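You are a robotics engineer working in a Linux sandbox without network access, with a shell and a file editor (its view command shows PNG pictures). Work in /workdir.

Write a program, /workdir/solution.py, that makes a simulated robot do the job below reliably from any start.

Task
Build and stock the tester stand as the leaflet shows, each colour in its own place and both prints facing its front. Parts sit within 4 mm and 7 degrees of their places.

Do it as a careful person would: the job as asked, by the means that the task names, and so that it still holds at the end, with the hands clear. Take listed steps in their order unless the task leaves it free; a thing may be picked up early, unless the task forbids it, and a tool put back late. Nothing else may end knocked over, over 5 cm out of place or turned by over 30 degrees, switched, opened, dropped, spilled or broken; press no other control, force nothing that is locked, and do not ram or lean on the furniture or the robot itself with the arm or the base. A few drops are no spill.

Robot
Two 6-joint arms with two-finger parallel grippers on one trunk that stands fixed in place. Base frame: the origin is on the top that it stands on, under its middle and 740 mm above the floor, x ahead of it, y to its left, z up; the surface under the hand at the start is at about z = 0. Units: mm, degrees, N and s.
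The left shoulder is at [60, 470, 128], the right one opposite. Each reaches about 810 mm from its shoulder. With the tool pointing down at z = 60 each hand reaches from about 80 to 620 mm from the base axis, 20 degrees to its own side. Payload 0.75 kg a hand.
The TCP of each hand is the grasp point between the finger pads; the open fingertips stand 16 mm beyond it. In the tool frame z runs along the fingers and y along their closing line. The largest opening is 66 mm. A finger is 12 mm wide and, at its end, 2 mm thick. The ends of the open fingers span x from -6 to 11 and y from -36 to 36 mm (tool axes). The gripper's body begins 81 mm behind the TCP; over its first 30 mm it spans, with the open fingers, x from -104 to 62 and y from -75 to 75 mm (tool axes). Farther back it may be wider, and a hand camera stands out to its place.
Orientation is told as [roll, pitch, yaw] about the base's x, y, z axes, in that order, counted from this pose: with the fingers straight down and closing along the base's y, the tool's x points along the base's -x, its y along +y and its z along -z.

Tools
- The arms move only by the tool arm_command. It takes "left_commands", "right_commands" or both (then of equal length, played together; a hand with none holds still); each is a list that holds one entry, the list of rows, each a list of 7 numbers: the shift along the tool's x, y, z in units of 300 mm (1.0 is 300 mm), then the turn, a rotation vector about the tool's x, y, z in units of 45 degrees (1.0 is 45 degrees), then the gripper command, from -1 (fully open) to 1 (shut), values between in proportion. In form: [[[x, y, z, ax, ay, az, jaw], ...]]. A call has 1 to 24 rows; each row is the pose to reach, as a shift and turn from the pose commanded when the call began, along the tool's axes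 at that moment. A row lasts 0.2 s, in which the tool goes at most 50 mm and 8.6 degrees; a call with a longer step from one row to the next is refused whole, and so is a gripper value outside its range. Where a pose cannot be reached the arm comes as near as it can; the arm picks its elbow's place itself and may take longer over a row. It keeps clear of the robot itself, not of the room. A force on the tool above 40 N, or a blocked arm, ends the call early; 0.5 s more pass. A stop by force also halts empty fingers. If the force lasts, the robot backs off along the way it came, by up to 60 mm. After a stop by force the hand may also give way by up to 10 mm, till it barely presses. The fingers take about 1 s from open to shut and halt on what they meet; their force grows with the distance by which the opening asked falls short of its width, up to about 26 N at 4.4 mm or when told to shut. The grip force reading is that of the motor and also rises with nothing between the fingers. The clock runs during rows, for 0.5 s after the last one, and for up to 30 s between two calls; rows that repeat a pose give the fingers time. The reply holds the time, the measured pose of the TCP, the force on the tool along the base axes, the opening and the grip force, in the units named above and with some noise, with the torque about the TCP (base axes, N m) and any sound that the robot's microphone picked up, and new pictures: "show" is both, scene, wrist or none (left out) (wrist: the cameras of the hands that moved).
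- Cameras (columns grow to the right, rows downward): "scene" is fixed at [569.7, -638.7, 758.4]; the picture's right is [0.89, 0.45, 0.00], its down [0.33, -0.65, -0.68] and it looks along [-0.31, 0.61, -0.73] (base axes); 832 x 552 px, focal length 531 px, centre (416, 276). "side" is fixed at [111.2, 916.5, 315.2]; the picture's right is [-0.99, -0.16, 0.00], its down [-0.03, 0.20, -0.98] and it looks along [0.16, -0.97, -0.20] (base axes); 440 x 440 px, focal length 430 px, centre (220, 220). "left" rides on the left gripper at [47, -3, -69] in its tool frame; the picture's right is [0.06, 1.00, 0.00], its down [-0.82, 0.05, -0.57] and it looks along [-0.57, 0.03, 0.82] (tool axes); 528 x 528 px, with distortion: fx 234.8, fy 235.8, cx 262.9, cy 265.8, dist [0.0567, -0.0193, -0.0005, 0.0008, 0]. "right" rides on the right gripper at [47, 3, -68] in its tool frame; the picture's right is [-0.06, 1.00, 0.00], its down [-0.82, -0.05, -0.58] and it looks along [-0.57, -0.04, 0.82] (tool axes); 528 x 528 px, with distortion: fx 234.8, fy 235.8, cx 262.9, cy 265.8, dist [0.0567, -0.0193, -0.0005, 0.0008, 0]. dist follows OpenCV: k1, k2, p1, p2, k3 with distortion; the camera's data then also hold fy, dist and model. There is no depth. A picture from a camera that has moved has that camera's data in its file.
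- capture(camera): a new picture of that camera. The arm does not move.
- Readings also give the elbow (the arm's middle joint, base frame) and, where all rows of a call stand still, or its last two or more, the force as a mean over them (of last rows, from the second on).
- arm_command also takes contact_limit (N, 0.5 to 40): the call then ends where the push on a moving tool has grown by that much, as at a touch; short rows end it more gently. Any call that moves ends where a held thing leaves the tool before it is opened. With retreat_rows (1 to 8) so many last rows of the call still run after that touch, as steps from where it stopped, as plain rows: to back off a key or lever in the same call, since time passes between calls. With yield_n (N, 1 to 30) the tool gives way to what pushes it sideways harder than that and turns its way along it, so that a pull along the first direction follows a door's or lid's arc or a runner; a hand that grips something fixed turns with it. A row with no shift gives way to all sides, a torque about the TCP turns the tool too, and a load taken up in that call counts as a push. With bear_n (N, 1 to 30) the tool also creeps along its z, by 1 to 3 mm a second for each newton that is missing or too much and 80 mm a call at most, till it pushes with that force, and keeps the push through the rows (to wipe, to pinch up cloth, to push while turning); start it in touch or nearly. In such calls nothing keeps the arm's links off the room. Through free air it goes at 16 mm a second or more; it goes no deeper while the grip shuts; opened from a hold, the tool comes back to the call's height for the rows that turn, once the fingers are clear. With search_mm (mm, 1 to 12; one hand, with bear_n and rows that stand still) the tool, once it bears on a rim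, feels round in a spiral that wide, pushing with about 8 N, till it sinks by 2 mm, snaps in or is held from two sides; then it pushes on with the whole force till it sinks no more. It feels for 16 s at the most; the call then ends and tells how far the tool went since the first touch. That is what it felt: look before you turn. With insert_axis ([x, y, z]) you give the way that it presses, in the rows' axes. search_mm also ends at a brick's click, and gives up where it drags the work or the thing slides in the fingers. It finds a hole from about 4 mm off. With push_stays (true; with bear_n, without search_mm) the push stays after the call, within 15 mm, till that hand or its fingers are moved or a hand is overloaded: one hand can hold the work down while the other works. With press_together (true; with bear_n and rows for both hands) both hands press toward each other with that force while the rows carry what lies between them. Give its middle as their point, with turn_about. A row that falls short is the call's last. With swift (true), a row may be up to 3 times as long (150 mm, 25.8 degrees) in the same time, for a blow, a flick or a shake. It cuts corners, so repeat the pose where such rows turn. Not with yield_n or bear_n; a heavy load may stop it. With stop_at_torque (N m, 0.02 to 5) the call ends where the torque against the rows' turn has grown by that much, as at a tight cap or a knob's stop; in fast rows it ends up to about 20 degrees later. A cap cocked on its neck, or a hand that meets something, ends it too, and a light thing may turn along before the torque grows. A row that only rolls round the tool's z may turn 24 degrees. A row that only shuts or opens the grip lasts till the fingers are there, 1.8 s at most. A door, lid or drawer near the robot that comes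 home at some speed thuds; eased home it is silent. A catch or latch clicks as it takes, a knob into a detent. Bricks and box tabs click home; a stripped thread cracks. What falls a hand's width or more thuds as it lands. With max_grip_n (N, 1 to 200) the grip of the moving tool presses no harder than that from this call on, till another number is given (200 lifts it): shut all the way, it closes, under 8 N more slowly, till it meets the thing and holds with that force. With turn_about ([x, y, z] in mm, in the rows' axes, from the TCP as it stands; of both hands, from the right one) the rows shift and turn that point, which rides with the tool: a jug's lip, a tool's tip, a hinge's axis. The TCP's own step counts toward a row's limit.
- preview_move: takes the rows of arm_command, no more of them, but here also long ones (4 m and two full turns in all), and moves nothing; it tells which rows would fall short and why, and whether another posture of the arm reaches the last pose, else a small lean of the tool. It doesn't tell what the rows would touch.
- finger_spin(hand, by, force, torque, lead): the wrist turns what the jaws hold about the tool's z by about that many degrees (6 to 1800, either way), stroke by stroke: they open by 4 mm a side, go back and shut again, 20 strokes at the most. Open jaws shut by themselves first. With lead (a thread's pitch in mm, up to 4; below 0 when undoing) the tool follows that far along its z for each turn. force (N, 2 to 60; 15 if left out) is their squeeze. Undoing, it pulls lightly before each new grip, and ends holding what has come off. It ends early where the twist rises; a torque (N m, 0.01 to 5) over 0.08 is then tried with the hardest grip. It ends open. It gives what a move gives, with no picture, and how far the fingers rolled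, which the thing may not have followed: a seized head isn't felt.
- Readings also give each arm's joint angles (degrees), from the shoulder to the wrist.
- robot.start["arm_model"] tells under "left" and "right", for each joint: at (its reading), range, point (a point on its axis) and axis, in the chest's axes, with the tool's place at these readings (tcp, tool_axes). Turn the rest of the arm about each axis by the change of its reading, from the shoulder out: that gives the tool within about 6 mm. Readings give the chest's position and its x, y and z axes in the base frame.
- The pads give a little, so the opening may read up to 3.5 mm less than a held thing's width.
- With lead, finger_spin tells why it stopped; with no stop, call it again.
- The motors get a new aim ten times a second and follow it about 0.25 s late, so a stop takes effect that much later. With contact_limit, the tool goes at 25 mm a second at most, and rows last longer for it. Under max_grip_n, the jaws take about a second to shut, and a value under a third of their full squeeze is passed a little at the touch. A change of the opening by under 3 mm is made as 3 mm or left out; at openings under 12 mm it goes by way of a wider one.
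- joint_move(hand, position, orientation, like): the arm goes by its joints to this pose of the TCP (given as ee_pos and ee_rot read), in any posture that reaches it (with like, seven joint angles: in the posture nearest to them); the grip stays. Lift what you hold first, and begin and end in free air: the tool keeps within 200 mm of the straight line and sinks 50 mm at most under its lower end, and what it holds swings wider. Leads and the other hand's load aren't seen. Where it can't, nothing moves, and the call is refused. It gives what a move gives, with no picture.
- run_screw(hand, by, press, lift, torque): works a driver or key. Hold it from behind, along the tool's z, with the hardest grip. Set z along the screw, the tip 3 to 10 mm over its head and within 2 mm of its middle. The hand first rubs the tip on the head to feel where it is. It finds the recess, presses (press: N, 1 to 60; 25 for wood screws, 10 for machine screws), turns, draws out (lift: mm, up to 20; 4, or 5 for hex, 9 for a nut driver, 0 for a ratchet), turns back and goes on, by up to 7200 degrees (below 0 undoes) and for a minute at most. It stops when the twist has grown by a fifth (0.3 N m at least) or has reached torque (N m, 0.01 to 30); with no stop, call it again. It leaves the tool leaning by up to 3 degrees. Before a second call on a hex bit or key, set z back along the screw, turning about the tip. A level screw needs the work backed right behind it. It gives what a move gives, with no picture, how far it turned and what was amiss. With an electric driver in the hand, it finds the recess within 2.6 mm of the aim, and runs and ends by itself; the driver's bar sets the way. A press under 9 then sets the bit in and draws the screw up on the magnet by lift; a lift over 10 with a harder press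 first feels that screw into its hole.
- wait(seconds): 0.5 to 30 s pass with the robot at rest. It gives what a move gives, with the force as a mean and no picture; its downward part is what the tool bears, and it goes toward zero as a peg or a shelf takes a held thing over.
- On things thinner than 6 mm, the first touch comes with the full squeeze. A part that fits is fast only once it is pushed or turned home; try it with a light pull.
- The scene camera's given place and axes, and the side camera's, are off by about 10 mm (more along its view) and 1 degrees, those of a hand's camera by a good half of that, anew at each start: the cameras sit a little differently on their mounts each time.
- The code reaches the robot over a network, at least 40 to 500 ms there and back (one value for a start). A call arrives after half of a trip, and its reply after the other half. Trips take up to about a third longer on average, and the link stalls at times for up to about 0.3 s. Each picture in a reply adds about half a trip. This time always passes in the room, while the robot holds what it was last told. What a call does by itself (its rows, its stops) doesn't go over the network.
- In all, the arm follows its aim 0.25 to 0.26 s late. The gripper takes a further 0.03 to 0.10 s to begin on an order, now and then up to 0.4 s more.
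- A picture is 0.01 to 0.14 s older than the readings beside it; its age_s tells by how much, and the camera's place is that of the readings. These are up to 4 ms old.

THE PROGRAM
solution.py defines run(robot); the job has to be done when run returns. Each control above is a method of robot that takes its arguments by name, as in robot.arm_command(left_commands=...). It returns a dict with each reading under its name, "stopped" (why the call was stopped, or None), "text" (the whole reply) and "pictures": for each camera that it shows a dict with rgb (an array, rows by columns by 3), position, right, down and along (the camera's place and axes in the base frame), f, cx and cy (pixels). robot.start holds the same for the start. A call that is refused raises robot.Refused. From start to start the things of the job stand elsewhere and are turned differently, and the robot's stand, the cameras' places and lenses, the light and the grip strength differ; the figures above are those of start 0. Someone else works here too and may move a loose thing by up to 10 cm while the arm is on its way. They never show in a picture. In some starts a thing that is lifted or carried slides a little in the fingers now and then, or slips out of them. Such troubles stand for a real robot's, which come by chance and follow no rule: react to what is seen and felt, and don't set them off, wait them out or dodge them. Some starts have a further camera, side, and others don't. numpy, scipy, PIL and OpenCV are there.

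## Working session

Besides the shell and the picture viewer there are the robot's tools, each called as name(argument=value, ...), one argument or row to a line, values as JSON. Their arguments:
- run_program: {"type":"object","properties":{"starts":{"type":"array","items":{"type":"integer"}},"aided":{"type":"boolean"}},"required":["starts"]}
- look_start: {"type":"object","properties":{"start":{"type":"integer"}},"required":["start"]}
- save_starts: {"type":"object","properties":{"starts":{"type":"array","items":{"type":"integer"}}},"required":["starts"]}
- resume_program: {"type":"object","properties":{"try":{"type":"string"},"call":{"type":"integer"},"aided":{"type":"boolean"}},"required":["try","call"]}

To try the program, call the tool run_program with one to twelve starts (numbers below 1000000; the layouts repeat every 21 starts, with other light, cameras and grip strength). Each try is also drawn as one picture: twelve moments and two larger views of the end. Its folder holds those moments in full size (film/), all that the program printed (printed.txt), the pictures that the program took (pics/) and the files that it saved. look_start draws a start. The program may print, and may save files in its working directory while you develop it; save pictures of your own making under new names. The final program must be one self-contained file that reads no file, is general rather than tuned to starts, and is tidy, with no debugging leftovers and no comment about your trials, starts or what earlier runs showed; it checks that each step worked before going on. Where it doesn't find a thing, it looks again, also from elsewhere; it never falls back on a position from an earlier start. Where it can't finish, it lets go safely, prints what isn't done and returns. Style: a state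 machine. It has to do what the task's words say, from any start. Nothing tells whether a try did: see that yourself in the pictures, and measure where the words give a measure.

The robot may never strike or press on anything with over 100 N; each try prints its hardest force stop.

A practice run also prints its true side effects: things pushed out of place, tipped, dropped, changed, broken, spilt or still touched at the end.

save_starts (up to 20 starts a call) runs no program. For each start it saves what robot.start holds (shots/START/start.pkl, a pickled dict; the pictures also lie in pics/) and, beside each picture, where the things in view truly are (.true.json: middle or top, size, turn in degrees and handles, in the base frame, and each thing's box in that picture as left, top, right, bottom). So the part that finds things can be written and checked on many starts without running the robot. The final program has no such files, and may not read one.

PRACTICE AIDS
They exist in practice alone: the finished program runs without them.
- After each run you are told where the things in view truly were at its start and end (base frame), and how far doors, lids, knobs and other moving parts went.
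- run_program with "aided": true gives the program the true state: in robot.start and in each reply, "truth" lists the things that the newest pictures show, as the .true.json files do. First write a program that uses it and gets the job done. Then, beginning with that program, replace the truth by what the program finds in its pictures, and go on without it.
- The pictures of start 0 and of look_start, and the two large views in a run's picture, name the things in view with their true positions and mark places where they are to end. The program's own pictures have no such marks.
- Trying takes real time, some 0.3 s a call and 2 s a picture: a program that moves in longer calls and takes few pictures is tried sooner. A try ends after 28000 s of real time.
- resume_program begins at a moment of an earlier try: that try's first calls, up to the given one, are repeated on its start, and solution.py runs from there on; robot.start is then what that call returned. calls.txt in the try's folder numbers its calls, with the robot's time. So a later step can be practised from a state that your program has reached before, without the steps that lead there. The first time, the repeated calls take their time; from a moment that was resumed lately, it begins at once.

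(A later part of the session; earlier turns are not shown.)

```bash
cd /workdir && cat dev/src/50_parts.py dev/src/70_cell.py
```

```text
# ---------------------------------------------------------------- the kit
# Plinth frame: origin under its middle, x along the lipstick row, -y toward its front.
# Every part has its origin in the middle of its underside and the plinth's axes when it is in its place.

PLINTH_TOP = 22.0
ROW_Y, HEADER_Y, STRIP_Y, POT_Y, PANEL_X = 18.0, 64.0, -68.0, -38.0, 104.0
LIPSTICK_X, POT_X = np.arange(6) * 31 - 77.5, np.array([-68.0, 0, 68])
SLOT_FLOOR, STRIP_FLOOR, DECK_LEVEL, LIPSTICK_FLOOR, POT_FLOOR = 6.0, 12.0, 62.0, 17.0, 16.0
PLINTH_BLOCK = block(232, 154, 0, PLINTH_TOP)

PLINTH_RIM = rim_edges(0, 0, 232, 154, PLINTH_TOP, WHITE, is_hole=False)
PLINTH_SLOTS = np.vstack([rim_edges(0, y, 171, 4.6, PLINTH_TOP - 1.3, WHITE) for y in (HEADER_Y, STRIP_Y)]
                         + [rim_edges(x, ROW_Y, 6.6, 56.8, PLINTH_TOP - 1.3, WHITE) for x in (-PANEL_X, PANEL_X)])
PLINTH_POCKETS = np.vstack([rim_edges(x, ROW_Y, 21.8, 21.8, PLINTH_TOP - 1.3, WHITE, 0.3) for x in LIPSTICK_X]
                           + [circle_edges(x, POT_Y, 20.8, PLINTH_TOP - 1.3, WHITE, 0.3) for x in POT_X])
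DECK_HOLES = np.vstack([rim_edges(x, 0, 20.2, 20.2, 4.7, RED, 0.6) for x in LIPSTICK_X]
                       + [rim_edges(x, 0, 7.2, 21.2, 4.7, RED, 0.6) for x in (-PANEL_X, PANEL_X)])

# Rack frame: origin under its middle, x from the side panels toward the header card.
RACK_BLOCK = block(220, 195, 0, 16)
RACK_PLACES = {"first side panel": planar(-70.5, -40, -90, 4), "second side panel": planar(-70.5, 40, -90, 4),
               "front strip": planar(19.5, 0, -90, 4), "header card": planar(94.5, 0, -90, 4)}
REST_HEIGHT = 14.0
REST_SOLIDS = [block(136, 12, -14, 0), block(12, 80, -14, 0, -62), block(12, 80, -14, 0, 62)]

# Leaflet frame: origin at the middle of its foot, x away from the reader.
LEAFLET_SOLIDS = [block(50, 424, 0, 326, 23).at(turn(y=35)), block(130, 424, 0, 100, 135)]
LEAFLET_PAGE = shift(z=2.5) @ turn(y=35) @ turn(z=-90) @ turn(x=90)
PLAN_ON_LEAFLET = LEAFLET_PAGE @ shift(134.5, 42.8) @ np.diag([0.457, 0.433, 1, 1])


def level_outline(solid, eye, contrast):
    edges = box_edges(solid, eye, contrast)
    return edges[edges[:, 5] == 0]


def plinth_outline(eye):
    return level_outline(PLINTH_BLOCK, eye, (-0.5, 0, 0.8))


def plinth_edges(eye):
    rim = PLINTH_RIM.copy()
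    rim[wall_slant(rim, eye) > 0, 12] = 0.3
    holes = np.vstack([PLINTH_SLOTS, PLINTH_POCKETS])
    slant = wall_slant(holes, eye)
    return np.vstack([rim, holes[(slant > -0.9) & (slant < np.where(holes[:, 12] < 1, 0.25, 0.7))]])


def rack_edges(eye):
    return level_outline(RACK_BLOCK, eye, BLUISH)


def leaflet_edges(eye):
    """The leaflet's foot, and the plinth, deck and pots in its view from above."""
    foot = placed_edges(line_edge((-210, 0, 0), (210, 0, 0), (0, 1, 0), WHITE), LEAFLET_PAGE)
    plan = [rim_edges(0, 0, 232, 154, 0, DARK, is_hole=False), rim_edges(0, ROW_Y, 232, 56, 0, RED, is_hole=False),
            *(circle_edges(x, POT_Y, 22, 0, DARK, is_hole=False) for x in POT_X)]
    plan = placed_edges(np.vstack(plan), PLAN_ON_LEAFLET)
    plan[:, 3:6] /= norm(plan[:, 3:6])[:, None]
    return np.vstack([foot, plan])


def pinch(point, azimuth, tilt):
    """The tool's pose on a part that it pinches at this point."""
    return shift(*point) @ attitudes([azimuth], [tilt])[0] @ shift(*-PINCH)


def skimming(grip, level):
    """The grip, raised or lowered till the fingertips just clear this level."""
    tips = apply(grip, [(x, 0, FINGER_SECTIONS[-1, 0]) for x in FINGER_SECTIONS[-1, 1:3]])
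    return shift(z=level + 1 - tips[:, 2].min()) @ grip


def tilt_cost(tilt):
    """Small tilts are best, and those that turn the camera toward the part's side."""
    return (abs(tilt + 5) / 20) ** 2 * (2 if tilt > 0 else 1)


class Hold:
    """One way to pinch a part: the tool's poses on it, each with a cost, and the width between the pads.

    The margin is the room beside each pad when the fingers come, the slack when they leave.
    A shallow hold takes a flat part from what it lies on, with the fingertips down on that.
    """

    def __init__(self, width, margin, slack, choices, is_shallow=False):
        self.width, self.is_shallow = width, is_shallow
        self.taking, self.leaving = width + 2 * margin, width + 2 * slack
        self.grips, self.costs = (np.array(column) for column in zip(*choices))

    @functools.cache
    def turned(self, angle):
        """For each grip, the index of the grip that it becomes when the part is turned by this angle."""
        return abs((turn(z=angle) @ self.grips)[:, None] - self.grips).sum((2, 3)).argmin(1)


class Kind:
    """What all parts of one sort have in common."""

    solids, symmetries, holds = (), (0,), ()
    # How deep the part sinks into its place, and how much its sideways offset in a picture of the hand counts.
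    depth, sway = PLINTH_TOP - SLOT_FLOOR, 0.5
    # How far above its place it may seem to stop, by the arm's readings, and still be let go.
    shortfall = 8.0

    @property
    def blinds(self):
        """The pieces that block a view."""
        return self.solids

    def skin(self):
        return np.vstack([solid.surface(14) for solid in self.solids])

    def edges(self, eye, colour):
        raise NotImplementedError

    def cocked(self, side, rise):
        """The part turned about the end of its underside on this side, so that the other end is up by the rise."""
        half = self.solids[0].half[:2]
        end = side * np.eye(3)[half.argmax()]
        return shift(*end * half.max()) @ turn(*np.cross(UP, end) * rise / (2 * half.max()) / DEG) @ shift(*-end * half.max())


class Panel(Kind):
    solids, symmetries, sway = (block(6, 56, 0, 56), block(6, 20, 56, 68)), (0, 180), 0.0
    holds = (Hold(6, 6, 4, [(pinch((0, 0, 40), azimuth, tilt), tilt_cost(tilt))
                            for azimuth in (90, -90) for tilt in range(-60, 41, 10)]),
             Hold(56, 5, 5, [(shift(z=28) @ turn(y=side) @ turn(z=spin) @ skimming(pinch((x, 0, 0), 0, tilt), -3),
                              30 + abs(x) + tilt_cost(tilt) / 4)
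                             for side in (90, -90) for spin in (0, 90, 180, 270) for x in ((-19, 19) if spin % 180 else (0,))
                             for tilt in ((-20, 0, 20) if x else (-40, -33, -25, -10, 10, 25, 33, 40))], is_shallow=True))

    def edges(self, eye, colour):
        body = box_edges(self.solids[0], eye, DARK, bevel=0.4, creases=0.8, step=2.5, is_glossy=True)
        tab = box_edges(self.solids[1], eye, DARK, bevel=1.0, creases=0.3, step=2.5, is_glossy=True)
        body = body[~self.solids[1].hides(eye, body[:, :3], 0.8)]
        tab = tab[(tab[:, 2] > 58) & ((tab[:, 2] > 66) | ~self.solids[0].hides(eye, 3 * tab[:, :3] - 2 * eye, 0.8))]
        tab[self.solids[0].hides(eye, 3 * tab[:, :3] - 2 * eye), 9:13] = (*ANY, 0.3)
        edges = np.vstack([body, tab])
        edges[abs(edges[:, 3]) > 0.9, 12] *= 2.5
        return edges


class Deck(Kind):
    solids, symmetries, depth = (block(232, 56, 0, 6),), (0, 180), 12.0
    blinds = (*(block(232, 18, 0, 6, 0, y) for y in (-19, 19)), *(block(28, 20, 0, 6, x) for x in (-102, 102)),
              *(block(10, 20, 0, 6, x) for x in LIPSTICK_X[1:] - 15.5))
    holds = (Hold(56, 5, 5, [(pinch((x, 0, -5), azimuth, tilt), abs(x) / 8 + tilt_cost(tilt))
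                             for azimuth in (0, 180) for x in (0, -18, 18, -36, 36) for tilt in range(-40, 31, 10)]),
             Hold(10.8, 4, 3, [(skimming(pinch((x, 0, 3), azimuth, tilt), 0), 20 + abs(x) / 4 + abs(tilt) / 3)
                               for azimuth in (90, -90) for x in (0, -31, 31) for tilt in range(-30, 31, 10)], is_shallow=True))

    def edges(self, eye, colour):
        holes = DECK_HOLES.copy()
        slant = wall_slant(holes, eye)
        holes[slant > 0, 2] = 1.3
        return np.vstack([box_edges(self.solids[0], eye, RED, bevel=0.6), holes[abs(slant) < 0.9]])


class Lipstick(Kind):
    solids, symmetries = (block(19, 19, 0, 74),), (0, 90, 180, 270)
    depth = DECK_LEVEL + 6 - LIPSTICK_FLOOR
    holds = (Hold(19, 5, 2, [(pinch((0, 0, z), azimuth, tilt), cost + tilt_cost(tilt))
                             for azimuth in symmetries for z, cost in ((59, 0), (63, 3))
                             for tilt in (-80, -70, -60, -50, -40, -30, -20, -10, 0, 15, 30, 45, 55)]),
             Hold(19, 5, 4, [(shift(z=z) @ turn(z=side) @ turn(y=90) @ pinch((0, 0, -1), azimuth, tilt), 20 + abs(z - 37) / 5 + tilt_cost(tilt))
                             for side in symmetries for azimuth in (0, 180) for z in (37, 15, 59) for tilt in (-25, 0, 20)]))

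    def edges(self, eye, colour):
        edges = box_edges(block(18.6, 18.6, 0, 73.8), eye, ANY, bevel=1.8, creases=1.0, step=2)
        edges[edges[:, 5] != 0, 12] *= 0.5
        edges[(edges[:, 2] < 17) & (edges[:, 12] > 0.4), 9:12] = DARK
        edges[(edges[:, 2] < 2) & (edges[:, 5] == 0), 12] = 0.4
        band = rim_edges(0, 0, 19, 19, 18, DARK, 1.5, step=2)
        band = band[(band[:, 6:9] * (eye - band[:, :3])).sum(1) > 0.1 * norm(eye)]
        band[:, 6:9] = -UP
        return np.vstack([edges, band])


class Pot(Kind):
    solids, symmetries = (block(40, 40, 0, 28, is_round=True),), range(0, 360, 15)
    depth, shortfall = PLINTH_TOP - POT_FLOOR, 3.0
    holds = (Hold(40, 5, 2.5, [(pinch((0, 0, 15), azimuth, tilt), tilt_cost(tilt))
                               for azimuth in symmetries for tilt in range(-50, 31, 10)]),)
    CONTRASTS = dict(green=(-0.8, 0.7, 0), yellow=(0.35, 0.4, -0.85), blue=(-0.7, 0, 0.7))

    def edges(self, eye, colour):
        top, lower = (circle_edges(0, 0, radius, z, self.CONTRASTS[colour], is_hole=False, count=60)
                      for radius, z in ((19.7, 27.3), (19.9, 15.7)))
        return np.where(wall_slant(top, eye)[:, None] > 0, lower, top)


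class Card(Kind):
    """A white board whose print is on its -y face."""

    sway, shortfall = 0.0, 4.5

    def __init__(self, height, bite, floor):
        self.height, self.depth = height, PLINTH_TOP - floor
        self.solids = (block(170, 4, 0, height),)
        self.holds = (Hold(4, 6, 4, [(pinch((x, 0, height - bite), azimuth, tilt), abs(x) / 25 + tilt_cost(tilt))
                                     for azimuth in (0, 180) for x in (0, -34, 34, -60, 60) for tilt in range(-50, 41, 10)]),)

    def edges(self, eye, colour):
        edges = box_edges(self.solids[0], eye, BRIGHT, creases=1.0, step=7.0)
        is_crease = ~edges[:, 9:12].any(1)
        if abs(eye[1]) < 25:
            # Seen edge-on, only the ends of its top tell where the card is within its own plane.
            edges[(abs(edges[:, 4]) > 0.5) & (edges[:, 2] > 1), 9:13] = (-0.3, 0.2, 0.7, 8.0)
        on_print = (edges[:, 1] < 0) & (abs(edges[:, 4]) < 0.5) & (eye[1] < -2)
        edges[on_print, 6:9] = (self.solids[0].place[:3, 3] - edges[on_print, :3]) * [1, 0, 1] * (1 - abs(edges[on_print, 3:6]))
        edges[on_print, 6:9] /= norm(edges[on_print, 6:9])[:, None]
        edges[on_print, 9:12] = RED
        return edges[on_print | ~is_crease]


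PANEL, DECK, LIPSTICK, POT, HEADER, STRIP = Panel(), Deck(), Lipstick(), Pot(), Card(135, 20, SLOT_FLOOR), Card(36, 14, STRIP_FLOOR)
RACK_KINDS = dict(zip(RACK_PLACES, (PANEL, PANEL, STRIP, HEADER)))


class Part:
    """One part of the kit. Its place is in the base frame, None while it is lost.

    Its seat is where it belongs and its socket where it sits now, if it does, both in the plinth's frame.
    Its home is its place in the rack, if it comes from there.
    """

    def __init__(self, name, kind, place=None, colour=None, seat=None):
        self.name, self.kind, self.place, self.colour, self.seat = name, kind, place, colour, seat
        self.socket = self.home = self.last_seen = None
        self.setbacks = 0

    @property
    def is_seated(self):
        return self.socket is not None and norm(self.socket[:3, 3] - self.seat[:3, 3]) < 6

    def solids(self, place=None):
        place = self.place if place is None else place
        return [] if place is None else [solid.at(place) for solid in self.kind.solids]

    def edges(self, eye):
        return self.kind.edges(eye, self.colour)


def kit(lipstick_colours, pot_colours):
    """The parts in the order of the leaflet's steps."""
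    return [Part("first side panel", PANEL, seat=shift(-PANEL_X, ROW_Y, SLOT_FLOOR)),
            Part("second side panel", PANEL, seat=shift(PANEL_X, ROW_Y, SLOT_FLOOR)),
            Part("lipstick deck", DECK, seat=shift(0, ROW_Y, DECK_LEVEL)),
            *(Part(colour + " lipstick", LIPSTICK, colour=colour, seat=shift(x, ROW_Y, LIPSTICK_FLOOR))
              for colour, x in zip(lipstick_colours, LIPSTICK_X)),
            *(Part(colour + " balm pot", POT, colour=colour, seat=shift(x, POT_Y, POT_FLOOR)) for colour, x in zip(pot_colours, POT_X)),
            Part("header card", HEADER, seat=shift(0, HEADER_Y, SLOT_FLOOR)),
            Part("front strip", STRIP, seat=shift(0, STRIP_Y, STRIP_FLOOR))]


def group_edges(eye, base_edges, members, shown):
    """The edges of a base and of the shown parts on it that the parts, given with their poses on it, leave in sight."""
    groups = [(None, base_edges)] + [(part, placed_edges(part.edges(apply(inv(place), eye)), place))
                                     for part, place in members if part.kind in shown]
    return np.vstack([edges[in_sight(eye, edges[:, :3], [solid for part, place in members if part is not owner
                                                         for solid in part.solids(place)])] for owner, edges in groups])


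# ---------------------------------------------------------------- the two arms in their room

POST = [block(90, 90, 0, 700, is_round=True), block(130, 130, 0, 60, is_round=True)]
BEYOND = [block(500, 400, 0, 145, 400, 660)]
# Until the parts and the leaflet have been found, the arms keep clear of all the room where they might be.
UNSEEN_PARTS = [block(700, 1300, 0, 80, 300), block(330, 700, 0, 145, 300, 440)]
UNSEEN_LEAFLET = [solid.at(planar(425, y, 0)) for solid in LEAFLET_SOLIDS for y in (-140, 280, 700)]


class Cell:
    """Both arms, what stands around them, and safe travel among it."""

    def __init__(self, robot):
        self.robot = robot
        self.arms = [Arm(robot, "left"), Arm(robot, "right")]
        bases = [block(230, 230, 0, 70, *arm.chain.shoulder[:2], is_round=True) for arm in self.arms]
        self.fixtures = {"robot": POST + bases, "beyond": BEYOND, "unseen parts": UNSEEN_PARTS, "leaflet": UNSEEN_LEAFLET}
        self.plinth = None
        self.parts = []

    def other(self, arm):
        return self.arms[arm is self.arms[0]]

    def obstacles(self, arm, ignored=(), with_plinth=True):
        """What this arm has to keep clear of; without an arm, all but the robot."""
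        solids = [solid for group in self.fixtures.values() for solid in group]
        if arm is not None:
            solids += arm_solids(self.other(arm))
            ignored = (*ignored, arm.held)
        if self.plinth is not None and with_plinth:
            solids.append(PLINTH_BLOCK.at(self.plinth))
        return solids + [solid for part in self.parts if part not in ignored for solid in part.solids()]

    def occluders(self, ignored=(), with_plinth=True):
        """The solids that are known to stand in the way of a view."""
        unseen = self.fixtures.get("unseen parts", []) + UNSEEN_LEAFLET
        return [solid for solid in self.obstacles(None, ignored, with_plinth) if solid not in unseen]

    def skin(self, arm):
        if arm.held is None:
            return hand_skin(arm.opening)
        return np.vstack([hand_skin(arm.width), with_room(apply(inv(arm.grip), arm.held.kind.skin), 2.0)])

    def travel(self, arm, goal):
        """Takes the arm through free air to these joint readings."""
        skin, solids = self.skin(arm), self.obstacles(arm)
        path = plan_path(arm, goal, skin, solids, 12) or plan_path(arm, goal, skin, solids, 3)
        if path is None:
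            raise Setback("no free way for the %s arm" % arm.name)
        arm.follow(path)

    def park(self, arm):
        goal = arm.joints(pose(TOOL_DOWN, arm.chain.shoulder * [0, 0.92, 0] + [280, 0, 230]))
        if abs(goal - arm.q)[:3].max() > 3 * DEG:
            self.travel(arm, goal)

    def free(self, arm, tools, room=15.0):
        """Those of the tool poses that the arm reaches with room to spare."""
        tools = tools[arm.reaches(tools)]
        if not len(tools):
            return tools
        return tools[arm_clearance(arm, arm.joints(tools), self.skin(arm), self.obstacles(arm)) >= room]

    def nearest(self, arm, tools):
        """The joint readings of the tool pose that takes the least travel and the least bent wrist."""
        q = arm.joints(tools)
        return q[(abs(q - arm.q) @ [2, 2, 2, 1, 1, 0.4] + abs(q[:, 3])).argmin()]

    def find_mounts(self):
        for arm in self.arms:
            mount = find_mount(View(self.robot.start["pictures"][arm.name], arm))
            for x in (260, 200, 320):
                if mount is None:
                    self.travel(arm, arm.joints(pose(TOOL_DOWN, (x, arm.chain.shoulder[1] * 0.6, 230))))
                    mount = find_mount(arm.look())
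            if mount is None:
                raise Setback("the %s camera does not show the fingers" % arm.name)
            arm.rough_mount = mount

    def first_sight_of_plinth(self, arm):
        known = [] if self.plinth is None else [self.plinth[:2, 3]]
        for x, y in known + [(250, 20), (150, 20), (340, 20), (250, 120), (250, -80), (150, 120), (150, -80)]:
            tools = self.free(arm, viewpoints(arm, (x, y, 0), (340,), attitudes((-30, 0, 30), (0,), (-20, -10, 0, 10, 20))))
            if len(tools):
                self.travel(arm, self.nearest(arm, tools))
                view = arm.look()
                match = find_plinth(view)
                if match:
                    return view, match
        raise Setback("the plinth is not to be seen")

    def calibrate(self):
        """Learns where each hand truly is by looking at the plinth from many postures. Returns the views."""
        sightings = []
        for arm in self.arms:
            self.park(self.other(arm))
            view, match = self.first_sight_of_plinth(arm)
            sightings.append((view, inv(view.camera) @ match.place, match.covariance))
            self.plinth, misses = calibrate(self.arms, sightings, levelled(match.place))
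            tools = self.free(arm, viewpoints(arm, self.plinth[:3, 3], (215, 270), attitudes(
                range(-180, 180, 20), (-30, -15, 0, 15, 30), (-25, 0, 25))), 22)
            for goal in sorted(informative(arm, tools, 8), key=lambda q: q[5]):
                self.travel(arm, goal)
                view = arm.look()
                match = find_plinth(view)
                if match:
                    sightings.append((view, inv(view.camera) @ match.place, match.covariance))
                    self.plinth, misses = calibrate(self.arms, sightings, self.plinth)
            if sum(sighting[0].arm is arm and miss < 4 for sighting, miss in zip(sightings, misses)) < 5:
                raise Setback("too few clear views of the plinth from the %s hand" % arm.name)
        return [sighting[0] for sighting in sightings]

    def widen_view(self, arm):
        """Has the empty fingers open with the next move, if there is room for that."""
        if arm_clearance(arm, arm.q[None], hand_skin(Arm.OPEN), self.occluders())[0] > 3:
            arm.opening = Arm.OPEN

    def view_of(self, arm, target, distances, orientations, room=15.0):
        """A picture of the target from the handiest of these viewpoints, or None if none is to be had."""
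        tools = self.free(arm, viewpoints(arm, target, distances, orientations), room)
        if not len(tools):
            return None
        self.travel(arm, self.nearest(arm, tools))
        return arm.look()

    def views_around(self, target, count, distances, yaws, tilts=(-20, 0, 20)):
        """Pictures of the target from so many of these sides, taken by whichever empty hand gets there."""
        views = []
        for yaw in yaws:
            orientations = attitudes((yaw - 20, yaw, yaw + 20), tilts, (-15, 0, 15))
            for arm in sorted(self.arms, key=lambda arm: norm(arm.chain.shoulder - target)):
                if len(views) < count and arm.held is None and arm.reaches(viewpoints(arm, target, distances, orientations)).any():
                    self.park(self.other(arm))
                    self.widen_view(arm)
                    view = self.view_of(arm, target, distances, orientations)
                    if view:
                        views.append(view)
                        break
        return views

    def side_views(self, arm, part, count):
        """Yields pictures of the part from aslant, where heights show; each from another side, the clearest side first."""
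        self.widen_view(arm)
        body = part.solids()[0]
        distances = np.array([190, 240]) + max(0, 2.5 * body.half[2] - 95)
        tools = self.free(arm, viewpoints(arm, body.place[:3, 3], distances, attitudes(range(-180, 180, 30), (-45, -30, -10))))
        if len(tools):
            q, occluders, cameras = arm.joints(tools), self.occluders((part,)), tools @ arm.mount()
            sights = body.local(cameras[:, :3, 3])
            seen = np.array([len(visible_edges(part.edges, camera, part.place, occluders)) for camera in cameras])
            broadside = abs(sights[:, :2]) @ body.half[1::-1] / norm(sights) / norm(body.half[:2])
            merits = seen / max(seen.max(), 1) + np.minimum(broadside, 0.65) - 0.06 * abs(q - arm.q).sum(1)
            for _ in range(count):
                if merits.max() > -np.inf:
                    best = merits.argmax()
                    merits[norm(tools[:, :3, 0] - tools[best, :3, 0]) < 0.6] = -np.inf
                    self.travel(arm, q[best])
                    yield arm.look()

    def stand_edges(self, eye):
        members = [(part, part.socket) for part in self.parts if part.socket is not None]
        return group_edges(eye, plinth_edges(eye), members, (DECK, POT))

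    def move_plinth(self, place):
        self.plinth = levelled(place)
        for part in self.parts:
            if part.socket is not None:
                part.place = self.plinth @ part.socket

    def track_plinth(self, view):
        """The plinth's pose as this view has it, small errors of the arm included; None if it is not where it was."""
        occluders = [solid.at(part.place) for part in self.parts if part.socket is None and part.place is not None
                     for solid in part.kind.blinds]
        for mm, degrees, reaches in ((2, 0.5, (8, 5, 3, 2, 2)), (8, 3, (24, 16, 10, 6, 3, 2))):
            match = match_edges(view, view.camera, self.stand_edges, self.plinth,
                                leeway(view.camera, self.plinth, mm, degrees, (1, 0.3)), reaches, occluders)
            if match.clarity > CLEAR or match.count < 20:
                if match.count > 70:
                    self.move_plinth(match.place)
                return match.place
        return None
```

```bash
cd /workdir && cat dev/src/30_arm.py dev/src/40_view.py
```

```text
# ---------------------------------------------------------------- one arm

class Arm:
    """Moves one soft arm. Poses are true ones: the calibration stands between them and the readings."""

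    OPEN = 66.0
    # By how much an aim has to lead each joint: against its load, and against its friction, which grows with the load.
    SAG = np.array([0, -1.0, -0.8, 0, 0, 0]) * DEG
    FRICTION = np.array([0.10, 0.16, 0.33, 0.20, 0.17, 0.12]) * DEG
    LOAD_FRICTION = np.array([0, 0.5, 0, 0, 0, 0]) * DEG
    # The calibration: joint offsets, joint sag under load, the camera's mount and the arm's stand.
    CALIBRATION_SPREAD = np.r_[np.array([1.5, 2, 2, 3, 3, 3]) * DEG, np.full(4, DEG),
                               0.4, 0.3, 0.6, np.full(3, 0.4 * DEG), 2.0, 2.0, 2.0, np.full(2, 0.3 * DEG)]

    def __init__(self, robot, name):
        self.robot, self.name = robot, name
        start = robot.start
        self.chain = Chain(start["arm_model"][name], np.round(start["chest position"]))
        self.calibration = np.zeros(len(self.CALIBRATION_SPREAD))
        self.rough_mount = inv(self._read_pose(start)) @ camera_pose(start["pictures"][name])
        self.read(start)
        self.aim = self.q.copy()
        self.bias = np.zeros(6)
        self.opening = self.OPEN
        self.held = self.grip = self.width = None

    def _read_pose(self, reply):
        rotation = Rotation.from_euler("xyz", reply[self.name + "_ee_rot"], degrees=True).as_matrix()
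        return pose(rotation @ TOOL_DOWN, reply[self.name + "_ee_pos"])

    def read(self, reply):
        """Takes over a reply's readings; the joint angles are refined with the finer tool pose."""
        q = self.chain.angles(reply[self.name + "_joint angles"])
        tool, told = self.chain.forward(q), self._read_pose(reply)
        error = np.r_[told[:3, 3] - tool[:3, 3], untwist(told @ inv(tool))[3:]]
        weights = 1 / np.array([0.15] * 3 + [0.04 * DEG] * 3)
        system = np.vstack([self.chain.jacobian(q, tool[:3, 3]) * weights[:, None], np.eye(6) / (0.04 * DEG)])
        self.q = q + np.linalg.lstsq(system, np.r_[error * weights, np.zeros(6)], rcond=None)[0]
        self.reply = reply
        self.gap = reply[self.name + "_finger_gap"]
        self.force = np.array(reply[self.name + "_contact_force"])

    def joint_errors(self, q, calibration=None):
        calibration = self.calibration if calibration is None else calibration
        return calibration[:6] + np.r_[0, calibration[6:10], 0] * self.chain.load(q)

    def mount(self, calibration=None):
        calibration = self.calibration if calibration is None else calibration
        return twist(calibration[10:16]) @ self.rough_mount

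    def stand(self, calibration=None):
        calibration = self.calibration if calibration is None else calibration
        return shift(*self.chain.shoulder) @ twist(np.r_[calibration[16:], 0]) @ shift(*-self.chain.shoulder)

    def tool(self, q=None, calibration=None):
        q = self.q if q is None else q
        return self.stand(calibration) @ self.chain.forward(q + self.joint_errors(q, calibration))

    def joints(self, tool):
        """The readings at which the tool truly has these poses."""
        true = self.chain.inverse(inv(self.stand()) @ tool)
        return true - self.joint_errors(true - self.joint_errors(true))

    def reaches(self, tool):
        true = self.chain.inverse(inv(self.stand()) @ tool)
        return self.chain.workable(true) & self.chain.workable(true - self.joint_errors(true))

    def friction(self, q):
        return self.FRICTION + self.LOAD_FRICTION * abs(self.chain.load(q))

    def aim_for(self, q, heading=0.0):
        """The aims under which the joints come to rest at these readings when they arrive with this heading."""
        return q + self.bias + self.SAG * self.chain.load(q) + heading * self.friction(q)

    def holds(self):
        return self.held is not None and self.gap > 0.8 * self.width - 2

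    def held_place(self):
        return self.tool() @ inv(self.grip)

    def play(self, aims, **options):
        """Sends one row for each set of joint aims."""
        jaw = float(np.clip(1 - 2 * self.opening / self.OPEN, -1, 1))
        for first in range(0, len(aims), 24):
            part = np.array(aims[first:first + 24])
            steps = untwist(inv(self.chain.forward(self.aim)) @ self.chain.forward(part))
            rows = [(step / np.repeat([300, 45 * DEG], 3)).tolist() + [jaw] for step in steps]
            self.read(self.robot.arm_command(**{self.name + "_commands": [rows]}, **options))
            self.aim = part[-1]
            if self.reply["stopped"]:
                self.aim = self.q.copy()
                raise Setback("the %s arm was stopped: %s" % (self.name, self.reply["stopped"]))
        if self.held is not None and not self.holds():
            raise Setback("the %s has left the fingers" % self.held.name)

    def take_control(self):
        """Tells the arm its present pose outright, so that the aims of later rows are known exactly."""
        tool = self.chain.forward(self.q)
        orientation = Rotation.from_matrix(tool[:3, :3] @ TOOL_DOWN).as_euler("xyz", degrees=True)
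        self.aim = self.q.copy()
        self.read(self.robot.joint_move(hand=self.name, position=tool[:3, 3].tolist(), orientation=orientation.tolist()))

    def _rows_between(self, start, end, speed):
        """Joint aims from start to end, no farther apart than a row allows."""
        poses = self.chain.forward(np.linspace(start, end, 9))
        steps = untwist(inv(poses[:-1]) @ poses[1:])
        count = 8 * max(norm(steps[:, :3]).max() / speed, norm(steps[:, 3:]).max() / (7.5 * DEG))
        return list(np.linspace(start, end, int(count) + 2)[1:])

    def _ease_to(self, aim, rows=4):
        self.play(list(np.linspace(self.aim, aim, max(rows, len(self._rows_between(self.aim, aim, 10))) + 1)[1:]) + [aim] * 2)

    def _learn_bias(self, heading):
        self.bias += 0.3 * abs(heading) * np.clip(self.aim - self.aim_for(self.q, heading), -0.3 * DEG, 0.3 * DEG)

    def follow(self, path, speed=35.0, rest=3, is_free=True):
        """Runs through joint waypoints, leading each joint by its friction."""
        aims, last, heading = [self.aim], self.q, np.zeros(6)
        for waypoint in path:
            is_moving = abs(waypoint - last) > 0.05 * DEG
            heading = np.where(is_moving, np.sign(waypoint - last), heading)
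            aims += self._rows_between(aims[-1], self.aim_for(waypoint, heading), speed)
            last = waypoint
        before = self.q
        self.play(aims[1:] + aims[-1:] * rest)
        if is_free:
            self._learn_bias(heading * ((self.q - before) * heading > 0.4 * DEG))

    def glide(self, goal, step=7.0, **options):
        """Takes the tool along the straight line to this pose."""
        start = self.tool()
        way = untwist(inv(start) @ goal)
        shares = np.linspace(0, 1, int(max(norm(way[:3]) / step, norm(way[3:]) / (3 * DEG))) + 2)[1:]
        self.follow(self.joints(np.array([start @ twist(share * way) for share in shares])), **options)

    def error(self, goal, point):
        """How far a point of the tool frame, and the tool's turn, are from the goal."""
        tool = self.tool()
        return np.r_[apply(goal, point) - apply(tool, point), untwist(goal @ inv(tool))[3:]]

    def settle(self, goal, point, across, height, angle, rounds):
        """Nudges the joints till the point and the tool's turn are within the tolerances of the goal."""
        for done in range(rounds):
            tolerance = np.array([across, across, height] + [angle * DEG] * 3) * (1 + 0.6 * done / rounds)
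            error = self.error(goal, point) / tolerance
            if max(norm(error[:2]), abs(error[2]), norm(error[3:])) < 1:
                return
            system = self.chain.jacobian(self.q + self.joint_errors(self.q), apply(self.tool(), point))
            friction, lead = self.friction(self.q), self.aim - self.aim_for(self.q)
            step = sparse_step(system / tolerance[:, None], error, friction)
            pushing = np.sign(step) * np.maximum(friction, lead * np.sign(step))
            resting = np.clip(lead, -0.6 * friction, 0.6 * friction)
            before = self.q
            self._ease_to(self.aim_for(self.q) + np.where(step == 0, resting, step + pushing))
            self._learn_bias(np.sign(step) * ((self.q - before) * np.sign(step) > 0.12 * DEG))

    def touch_down(self, goal):
        """Lowers the tool by small steps to this pose and a little beyond, but only till it bears on something."""
        unloaded = self.force[2]
        for height in np.arange(self.tool()[2, 3] - goal[2, 3] - 1, -6, -1.0):
            self.follow([self.joints(shift(z=height) @ goal)], rest=1, is_free=False)
            if self.force[2] - unloaded > 7:
                break
        self.relax()

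    def relax(self):
        """Stops pushing against whatever the hand touches."""
        self._ease_to(self.aim_for(self.q), 2)

    def raised_by_shoulder(self, q, point, height):
        """The joint readings after the shoulder alone has raised a point of the tool frame."""
        return q + np.eye(6)[1] * height / self.chain.jacobian(q, apply(self.chain.forward(q), point))[2, 1]

    def lower_by_shoulder(self, point, depth):
        """Lowers a point of the tool frame while friction holds all other joints still, which keeps it on a sure arc."""
        resting = np.clip((self.aim - self.aim_for(self.q)) / self.friction(self.q), -0.3, 0.3)
        resting[1] = 1
        self._ease_to(self.aim_for(self.raised_by_shoulder(self.q, point, -depth), resting), 5)

    def set_opening(self, opening, rows=5):
        self.opening = opening
        self.play([self.aim] * rows)

    def look(self):
        """Lets the arm come to rest and takes a picture with its camera."""
        self.play([self.aim] * 3, show="wrist")
        return View(self.reply["pictures"][self.name], self)


def sparse_step(system, error, effort):
    """The joint step that best removes the error while it moves as few sticky joints as it can."""
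    best, least = None, np.inf
    for chosen in itertools.product((False, True), repeat=6):
        chosen = np.array(chosen)
        if chosen.any():
            step = np.zeros(6)
            step[chosen] = np.linalg.lstsq(system[:, chosen], error, rcond=None)[0]
            scatter = (system[:, chosen] * (0.2 * effort[chosen] + 0.02 * DEG)) ** 2
            cost = ((system @ step - error) ** 2).sum() + 0.3 * scatter.sum()
            if cost < least:
                best, least = step, cost
    return best


# ---------------------------------------------------------------- pictures

# One finger in the tool frame, its y counted from the pad: the corners of its blade and of its root.
FINGER_PIECES = (np.array([(8.9, -0.4, 14), (8.9, 2.3, 14), (-1.4, 0, 15.1), (-25, 6.2, -49), (-24, 7, -57),
                           (-18.7, 7.7, -60), (19.5, 5.9, -39.5), (20, 27.5, -43)]),
                 np.array([(26, 5.2, -45), (26, 45, -45), (28, 5.2, -55), (21, 6, -61), (21, 45, -61),
                           (-18.7, 7.7, -60), (-18.7, 7.7, -81), (-18.7, 45, -81)]))


TINT_AXES = np.array([[1 / 3, 1, 0], [1 / 3, -1, -1], [1 / 3, 0, 1]])


def camera_pose(picture):
    left, _, right = np.linalg.svd(np.array([picture["right"], picture["down"], picture["along"]]).T)
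    return pose(left @ right, picture["position"])


class View:
    """A hand camera's picture with the readings that belong to it."""

    def __init__(self, picture, arm):
        self.arm, self.q, self.gap = arm, arm.q, arm.gap
        self.image = cv2.GaussianBlur(picture["rgb"].astype(np.float32), (0, 0), 0.8)
        self.focal = np.array([picture["f"], picture.get("fy", picture["f"])])
        self.centre = np.array([picture["cx"], picture["cy"]])
        self.distortion = picture.get("dist", np.zeros(5))
        self.mask_fingers()

    @property
    def camera(self):
        return self.arm.tool(self.q) @ self.arm.mount()

    def mask_fingers(self, margin=3):
        mask = np.zeros(self.image.shape[:2], np.uint8)
        for side, corners in itertools.product((-1, 1), FINGER_PIECES):
            points = np.linspace(corners[:, None], corners[None], 7).reshape(-1, 3)
            points = apply(inv(self.arm.mount()), (points + [0, self.gap / 2, 0]) * [1, side, 1])
            cv2.fillConvexPoly(mask, cv2.convexHull(self.project(points, 6).round().astype(np.int32)), 1)
        self.usable = 1 - cv2.dilate(mask, np.ones((2 * margin + 1,) * 2, np.uint8))

    def project(self, points, widest=2.6):
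        """Pixels of points in the camera's frame."""
        flat = points[..., :2] / np.maximum(points[..., 2:], 1e-3)
        flat = flat * np.minimum(1, widest / (norm(flat)[..., None] + 1e-9))
        x, y = flat[..., 0], flat[..., 1]
        k1, k2, p1, p2, k3 = self.distortion
        r = np.minimum(x * x + y * y, 2.8)
        gain = 1 + r * (k1 + r * (k2 + r * k3))
        bent = np.stack([x * gain + 2 * p1 * x * y + p2 * (r + 2 * x * x),
                         y * gain + p1 * (r + 2 * y * y) + 2 * p2 * x * y], -1)
        return bent * self.focal + self.centre

    def sample(self, pixels):
        """The colours at these pixels, and whether they are in the picture and clear of the fingers."""
        flat = pixels.reshape(-1, 2).astype(np.float32)
        grid = np.concatenate([flat, np.zeros((-len(flat) % 256, 2), np.float32)]).reshape(-1, 256, 2)
        colours = cv2.remap(self.image, grid, None, cv2.INTER_LINEAR, borderMode=cv2.BORDER_REPLICATE)
        valid = cv2.remap(self.usable, grid, None, cv2.INTER_NEAREST)
        return (colours.reshape(-1, 3)[:len(flat)].reshape(pixels.shape[:-1] + (3,)),
                valid.reshape(-1)[:len(flat)].reshape(pixels.shape[:-1]) > 0)

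    def colours_at(self, points, camera=None):
        """The colours at points of the base frame."""
        return self.sample(self.project(apply(inv(self.camera if camera is None else camera), points)))

    def table(self):
        """The colour of the wooden top in this picture."""
        colours, valid = self.colours_at(ground_grid((0, 560), (-520, 420), 0, 8))
        red, green, blue = np.moveaxis(colours + 1, -1, 0)
        wooden = valid & (red > 1.05 * green) & (green > 1.15 * blue) & (red < 1.6 * green) & (green > 40)
        return np.median(colours[wooden], 0) if wooden.sum() > 20 else np.array([160.0, 128.0, 90.0])

    def tints_at(self, points, occluders=()):
        """Lightness, redness and blueness against the table at these points, and which of them are in sight."""
        camera = self.camera
        colours, valid = self.colours_at(points, camera)
        valid[valid] = in_sight(camera[:3, 3], points[valid], occluders)
        return np.log((colours + 4) / (self.table + 4)) @ TINT_AXES, valid


# ---------------------------------------------------------------- edge models
# An edge sample is a row: point, tangent, the way into the surface, colour contrast, weight.

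WHITE, RED, BLUISH = (0.0, 0.2, 0.8), (0.7, -0.7, 0.0), (-0.8, 0.0, 0.8)
DARK, BRIGHT, ANY = (-0.4, -0.4, -0.2), (0.2, 0.4, 0.4), (0.0, 0.0, 0.0)


def line_edge(start, end, inward, contrast, weight=1.0, step=4.0, margin=2.0):
    start, end = np.array(start, float), np.array(end, float)
    length = norm(end - start)
    tangent = (end - start) / length
    margin = min(margin, length / 3)
    along = np.linspace(margin, length - margin, max(3, int(length / step)))[:, None]
    return np.hstack([start + along * tangent, np.tile(np.r_[tangent, inward, contrast, weight], (len(along), 1))])


def rim_edges(x, y, width, depth, z, contrast, weight=1.0, is_hole=True, step=4.0):
    """The rim of a level rectangle."""
    corners = [(-1, -1), (1, -1), (1, 1), (-1, 1)]
    points = [(x + a * width / 2, y + b * depth / 2, z) for a, b in corners]
    outward = np.array([(0, -1, 0), (1, 0, 0), (0, 1, 0), (-1, 0, 0)]) * (1 if is_hole else -1)
    return np.vstack([line_edge(points[i], points[(i + 1) % 4], outward[i], contrast, weight, step) for i in range(4)])


def circle_edges(x, y, radius, z, contrast, weight=1.0, is_hole=True, count=32):
    angles = np.arange(count) * 2 * np.pi / count
    radial = np.stack([np.cos(angles), np.sin(angles), 0 * angles], 1)
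    return np.hstack([[x, y, z] + radius * radial, np.cross(UP, radial), radial * (1 if is_hole else -1),
                      np.tile(np.r_[contrast, weight], (count, 1))])


def box_edges(solid, eye, contrast, bevel=0.0, creases=0.0, step=4.0, is_glossy=False):
    """The outline of a box as the eye sees it, and with a weight of their own the edges inside it.

    A glossy face mirrors the room when it is seen aslant, so its outline counts less then.
    """
    local, half, edges = solid.local(eye), solid.half - bevel, []
    for axis in range(3):
        first, second = (axis + 1) % 3, (axis + 2) % 3
        for a, b in itertools.product((-1, 1), repeat=2):
            normals = np.eye(3)[[first, second]] * [[a], [b]]
            middle, along = normals.sum(0) * half, np.eye(3)[axis]
            facing = normals @ (local - middle) / norm(local - middle)
            if facing.max() <= 0 or (facing.min() > 0 and not creases):
                continue
            if facing.min() > 0:
                outward = normals.sum(0) / np.sqrt(2)
                style = (-normals[facing.argmin()], ANY, creases)
            else:
                outward = np.cross(along, local - middle)
                outward *= np.sign(outward @ normals.sum(0)) / norm(outward)
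                style = (-outward, contrast, np.clip(2.5 * facing.max(), 0.3, 1) if is_glossy else 1.0)
            middle = middle + bevel * outward
            edges.append(line_edge(middle - along * half[axis], middle + along * half[axis], *style, step=step))
    return placed_edges(np.vstack(edges), solid.place)


def placed_edges(edges, place):
    result = edges.copy()
    result[:, :3] = apply(place, edges[:, :3])
    for column in (3, 6):
        result[:, column:column + 3] = edges[:, column:column + 3] @ place[:3, :3].T
    return result


def without_contrast(edges):
    return edges * np.r_[np.ones(9), ANY, 1]


def wall_slant(edges, eye):
    """For rim edges: how far the wall under them is turned toward the eye, as a tangent."""
    sight = eye - edges[:, :3]
    return -(sight * edges[:, 6:9]).sum(1) / sight[:, 2]


class Match:
    """A model's pose that fits a picture, how sure it is, the share of its edges that were found and how clearly."""

    def __init__(self, place, covariance, support=0.0, count=0, clarity=0.0):
        self.place, self.covariance, self.support, self.count, self.clarity = place, covariance, support, count, clarity


def project_edges(view, relative, edges):
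    """Where the edge samples lie in the picture, their normals there, and the pixels to a mm along them."""
    pixels = view.project(apply(relative, edges[:, :3]))
    along = view.project(apply(relative, edges[:, :3] + edges[:, 3:6] * 0.5)) - pixels
    inward = view.project(apply(relative, edges[:, :3] + edges[:, 6:9] * 0.5)) - pixels
    normals = along[:, ::-1] * [-1, 1] / (norm(along)[:, None] + 1e-9)
    return pixels, normals * np.where((normals * inward).sum(1) < 0, -1, 1)[:, None], 2 * norm(along)


def edge_strength(steps, contrast):
    """How much colour steps look like the expected contrast; without one, any step counts."""
    return np.where(contrast.any(-1), (steps * contrast).sum(-1), norm(steps) * 0.6)


def search_edges(view, pixels, normals, contrast, reach):
    """The offset and the strength of the best edge along each normal, and whether it was in view."""
    stride = 0.5 if reach < 8 else 1.0
    offsets = np.arange(-reach - 1.5, reach + 1.51, stride)
    colours, valid = view.sample(pixels[:, None] + offsets[:, None] * normals[:, None])
    strength = edge_strength(colours[:, 2:] - colours[:, :-2], contrast[:, None]) / (2 * stride)
    strength = np.where(valid[:, 2:] & valid[:, :-2], strength, 0)
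    offsets = offsets[2:-2]
    before, middle, after = strength[:, :-2], strength[:, 1:-1], strength[:, 2:]
    peaks = (middle >= before) & (middle > after) & (middle > 0) & valid[:, :-4] & valid[:, 4:]
    best = np.argmax(peaks * np.sqrt(abs(middle)) * np.exp(-0.5 * (offsets / reach) ** 2), 1)
    a, b, c, is_peak = (values[np.arange(len(best)), best] for values in (before, middle, after, peaks))
    fine = np.clip((a - c) / (2 * (a - 2 * b + c) - 1e-9), -1, 1)
    centre = len(offsets) // 2 + 2
    return offsets[best] + fine * stride, b * is_peak, valid[:, centre - 3:centre + 4].all(1)


def visible_edges(model, camera, place, occluders):
    edges = model(apply(inv(place), camera[:3, 3]))
    points = apply(place, edges[:, :3])
    return edges[(apply(inv(camera), points)[:, 2] > 15) & in_sight(camera[:3, 3], points, occluders)]


class EdgeFinds:
    """The edges that one view shows near where a model's edges are expected."""

    def __init__(self, view, camera, edges, place, reach):
        self.view, self.to_camera, self.points = view, inv(camera), edges[:, :3]
        pixels, self.normals, scale = project_edges(view, self.to_camera @ place, edges)
        offsets, self.strength, self.in_view = search_edges(view, pixels, self.normals, edges[:, 9:12], reach)
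        self.targets = pixels + offsets[:, None] * self.normals
        self.worth = edges[:, 12] * self.in_view * np.clip(scale, 0.3, 3)

    def system(self, place):
        """How the model's edges move along their normals with its pose and, last, by how much they miss the finds."""
        relative = self.to_camera @ place
        points = apply(relative, self.points)
        pixels = self.view.project(points)
        pulls = np.stack([((self.view.project(points + 0.01 * axis) - pixels) * self.normals).sum(1) / 0.01
                          for axis in relative[:3, :3].T], 1)
        return np.column_stack([pulls, np.cross(self.points, pulls), ((self.targets - pixels) * self.normals).sum(1)])


def match_in_views(sights, model, guess, covariance, reaches, occluders=(), start=None):
    """Fits the model's pose to the edges in the views, each given with its camera's pose.

    The covariance, in the model's frame, holds the pose to the guess.
    """
    place, prior = guess if start is None else start, inv(covariance)
    for reach in reaches:
        visible = [(view, camera, visible_edges(model, camera, place, occluders)) for view, camera in sights]
        finds = [EdgeFinds(*sight, place, reach) for sight in visible if len(sight[2]) >= 6]
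        if not finds:
            return Match(place, covariance)
        worth, strength = np.concatenate([(found.worth, found.strength) for found in finds], 1)
        trust = worth * np.clip((strength - 1.2) / 3, 0, 1) / 0.8 ** 2
        for _ in range(4):
            rows = np.vstack([found.system(place) for found in finds])
            system, misses = rows[:, :6], rows[:, 6]
            weights = trust / (1 + (misses / max(0.5, reach / 5)) ** 2) / max(1, reach / 4)
            information = prior + system.T @ (system * weights[:, None])
            pull = system.T @ (weights * misses) - prior @ untwist(inv(guess) @ place)
            place = place @ twist(np.linalg.solve(information, pull))
    shares = worth / max(worth.sum(), 1e-9)
    return Match(place, inv(information), shares @ ((strength > 2) & (abs(misses) < 1.2)),
                 sum(found.in_view.sum() for found in finds), shares @ (strength / (strength + 3) * np.exp(-0.5 * misses ** 2)))


def match_edges(view, camera, model, guess, covariance, reaches, occluders=(), start=None):
    return match_in_views([(view, camera)], model, guess, covariance, reaches, occluders, start)


def finger_edges(gap):
    lines = (((8.8, -0.45, 14), (-1.4, 0, 15.1), (0, 0, -1), 1.5), ((-1.4, 0, 15.1), (-22.4, 5.8, -42), (1, 0, 0), 2),
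             ((8.9, 2.3, 13.9), (16.5, 19.6, -25), (-1, -1, 0), 2))
    return np.vstack([line_edge(*(np.array([start, end, inward]) + np.outer([1, 1, 0], [0, gap / 2, 0])) * [1, side, 1],
                                DARK, step=step) for side in (-1, 1) for start, end, inward, step in lines])


def find_mount(view):
    """Where the camera truly sits on the hand, from the outline of the fingers; None if they do not show well."""
    view.usable[:] = 1
    edges, tool = finger_edges(view.gap), inv(view.arm.rough_mount)
    normals = project_edges(view, tool, edges)[1]
    shifts = np.stack(np.meshgrid(np.arange(-16, 17, 1.5), np.arange(-16, 17, 1.5), np.arange(-28, 29, 2)), -1).reshape(-1, 3)
    pixels = view.project(apply(tool, edges[::3, :3]) + shifts[:, None])
    outside, inside = (np.log(view.sample(pixels + way * normals[::3])[0].sum(-1) + 30) for way in (-4, 4))
    start = shift(*shifts[np.clip(outside - inside, -0.3, 0.6).mean(1).argmax()]) @ tool
    match = match_edges(view, np.eye(4), lambda eye: edges, tool, moved(spread((6, 6, 12), 0.6), inv(tool)),
                        (10, 7, 5, 3, 2, 2), start=start)
    return inv(match.place) if match.support > 0.75 else None
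```

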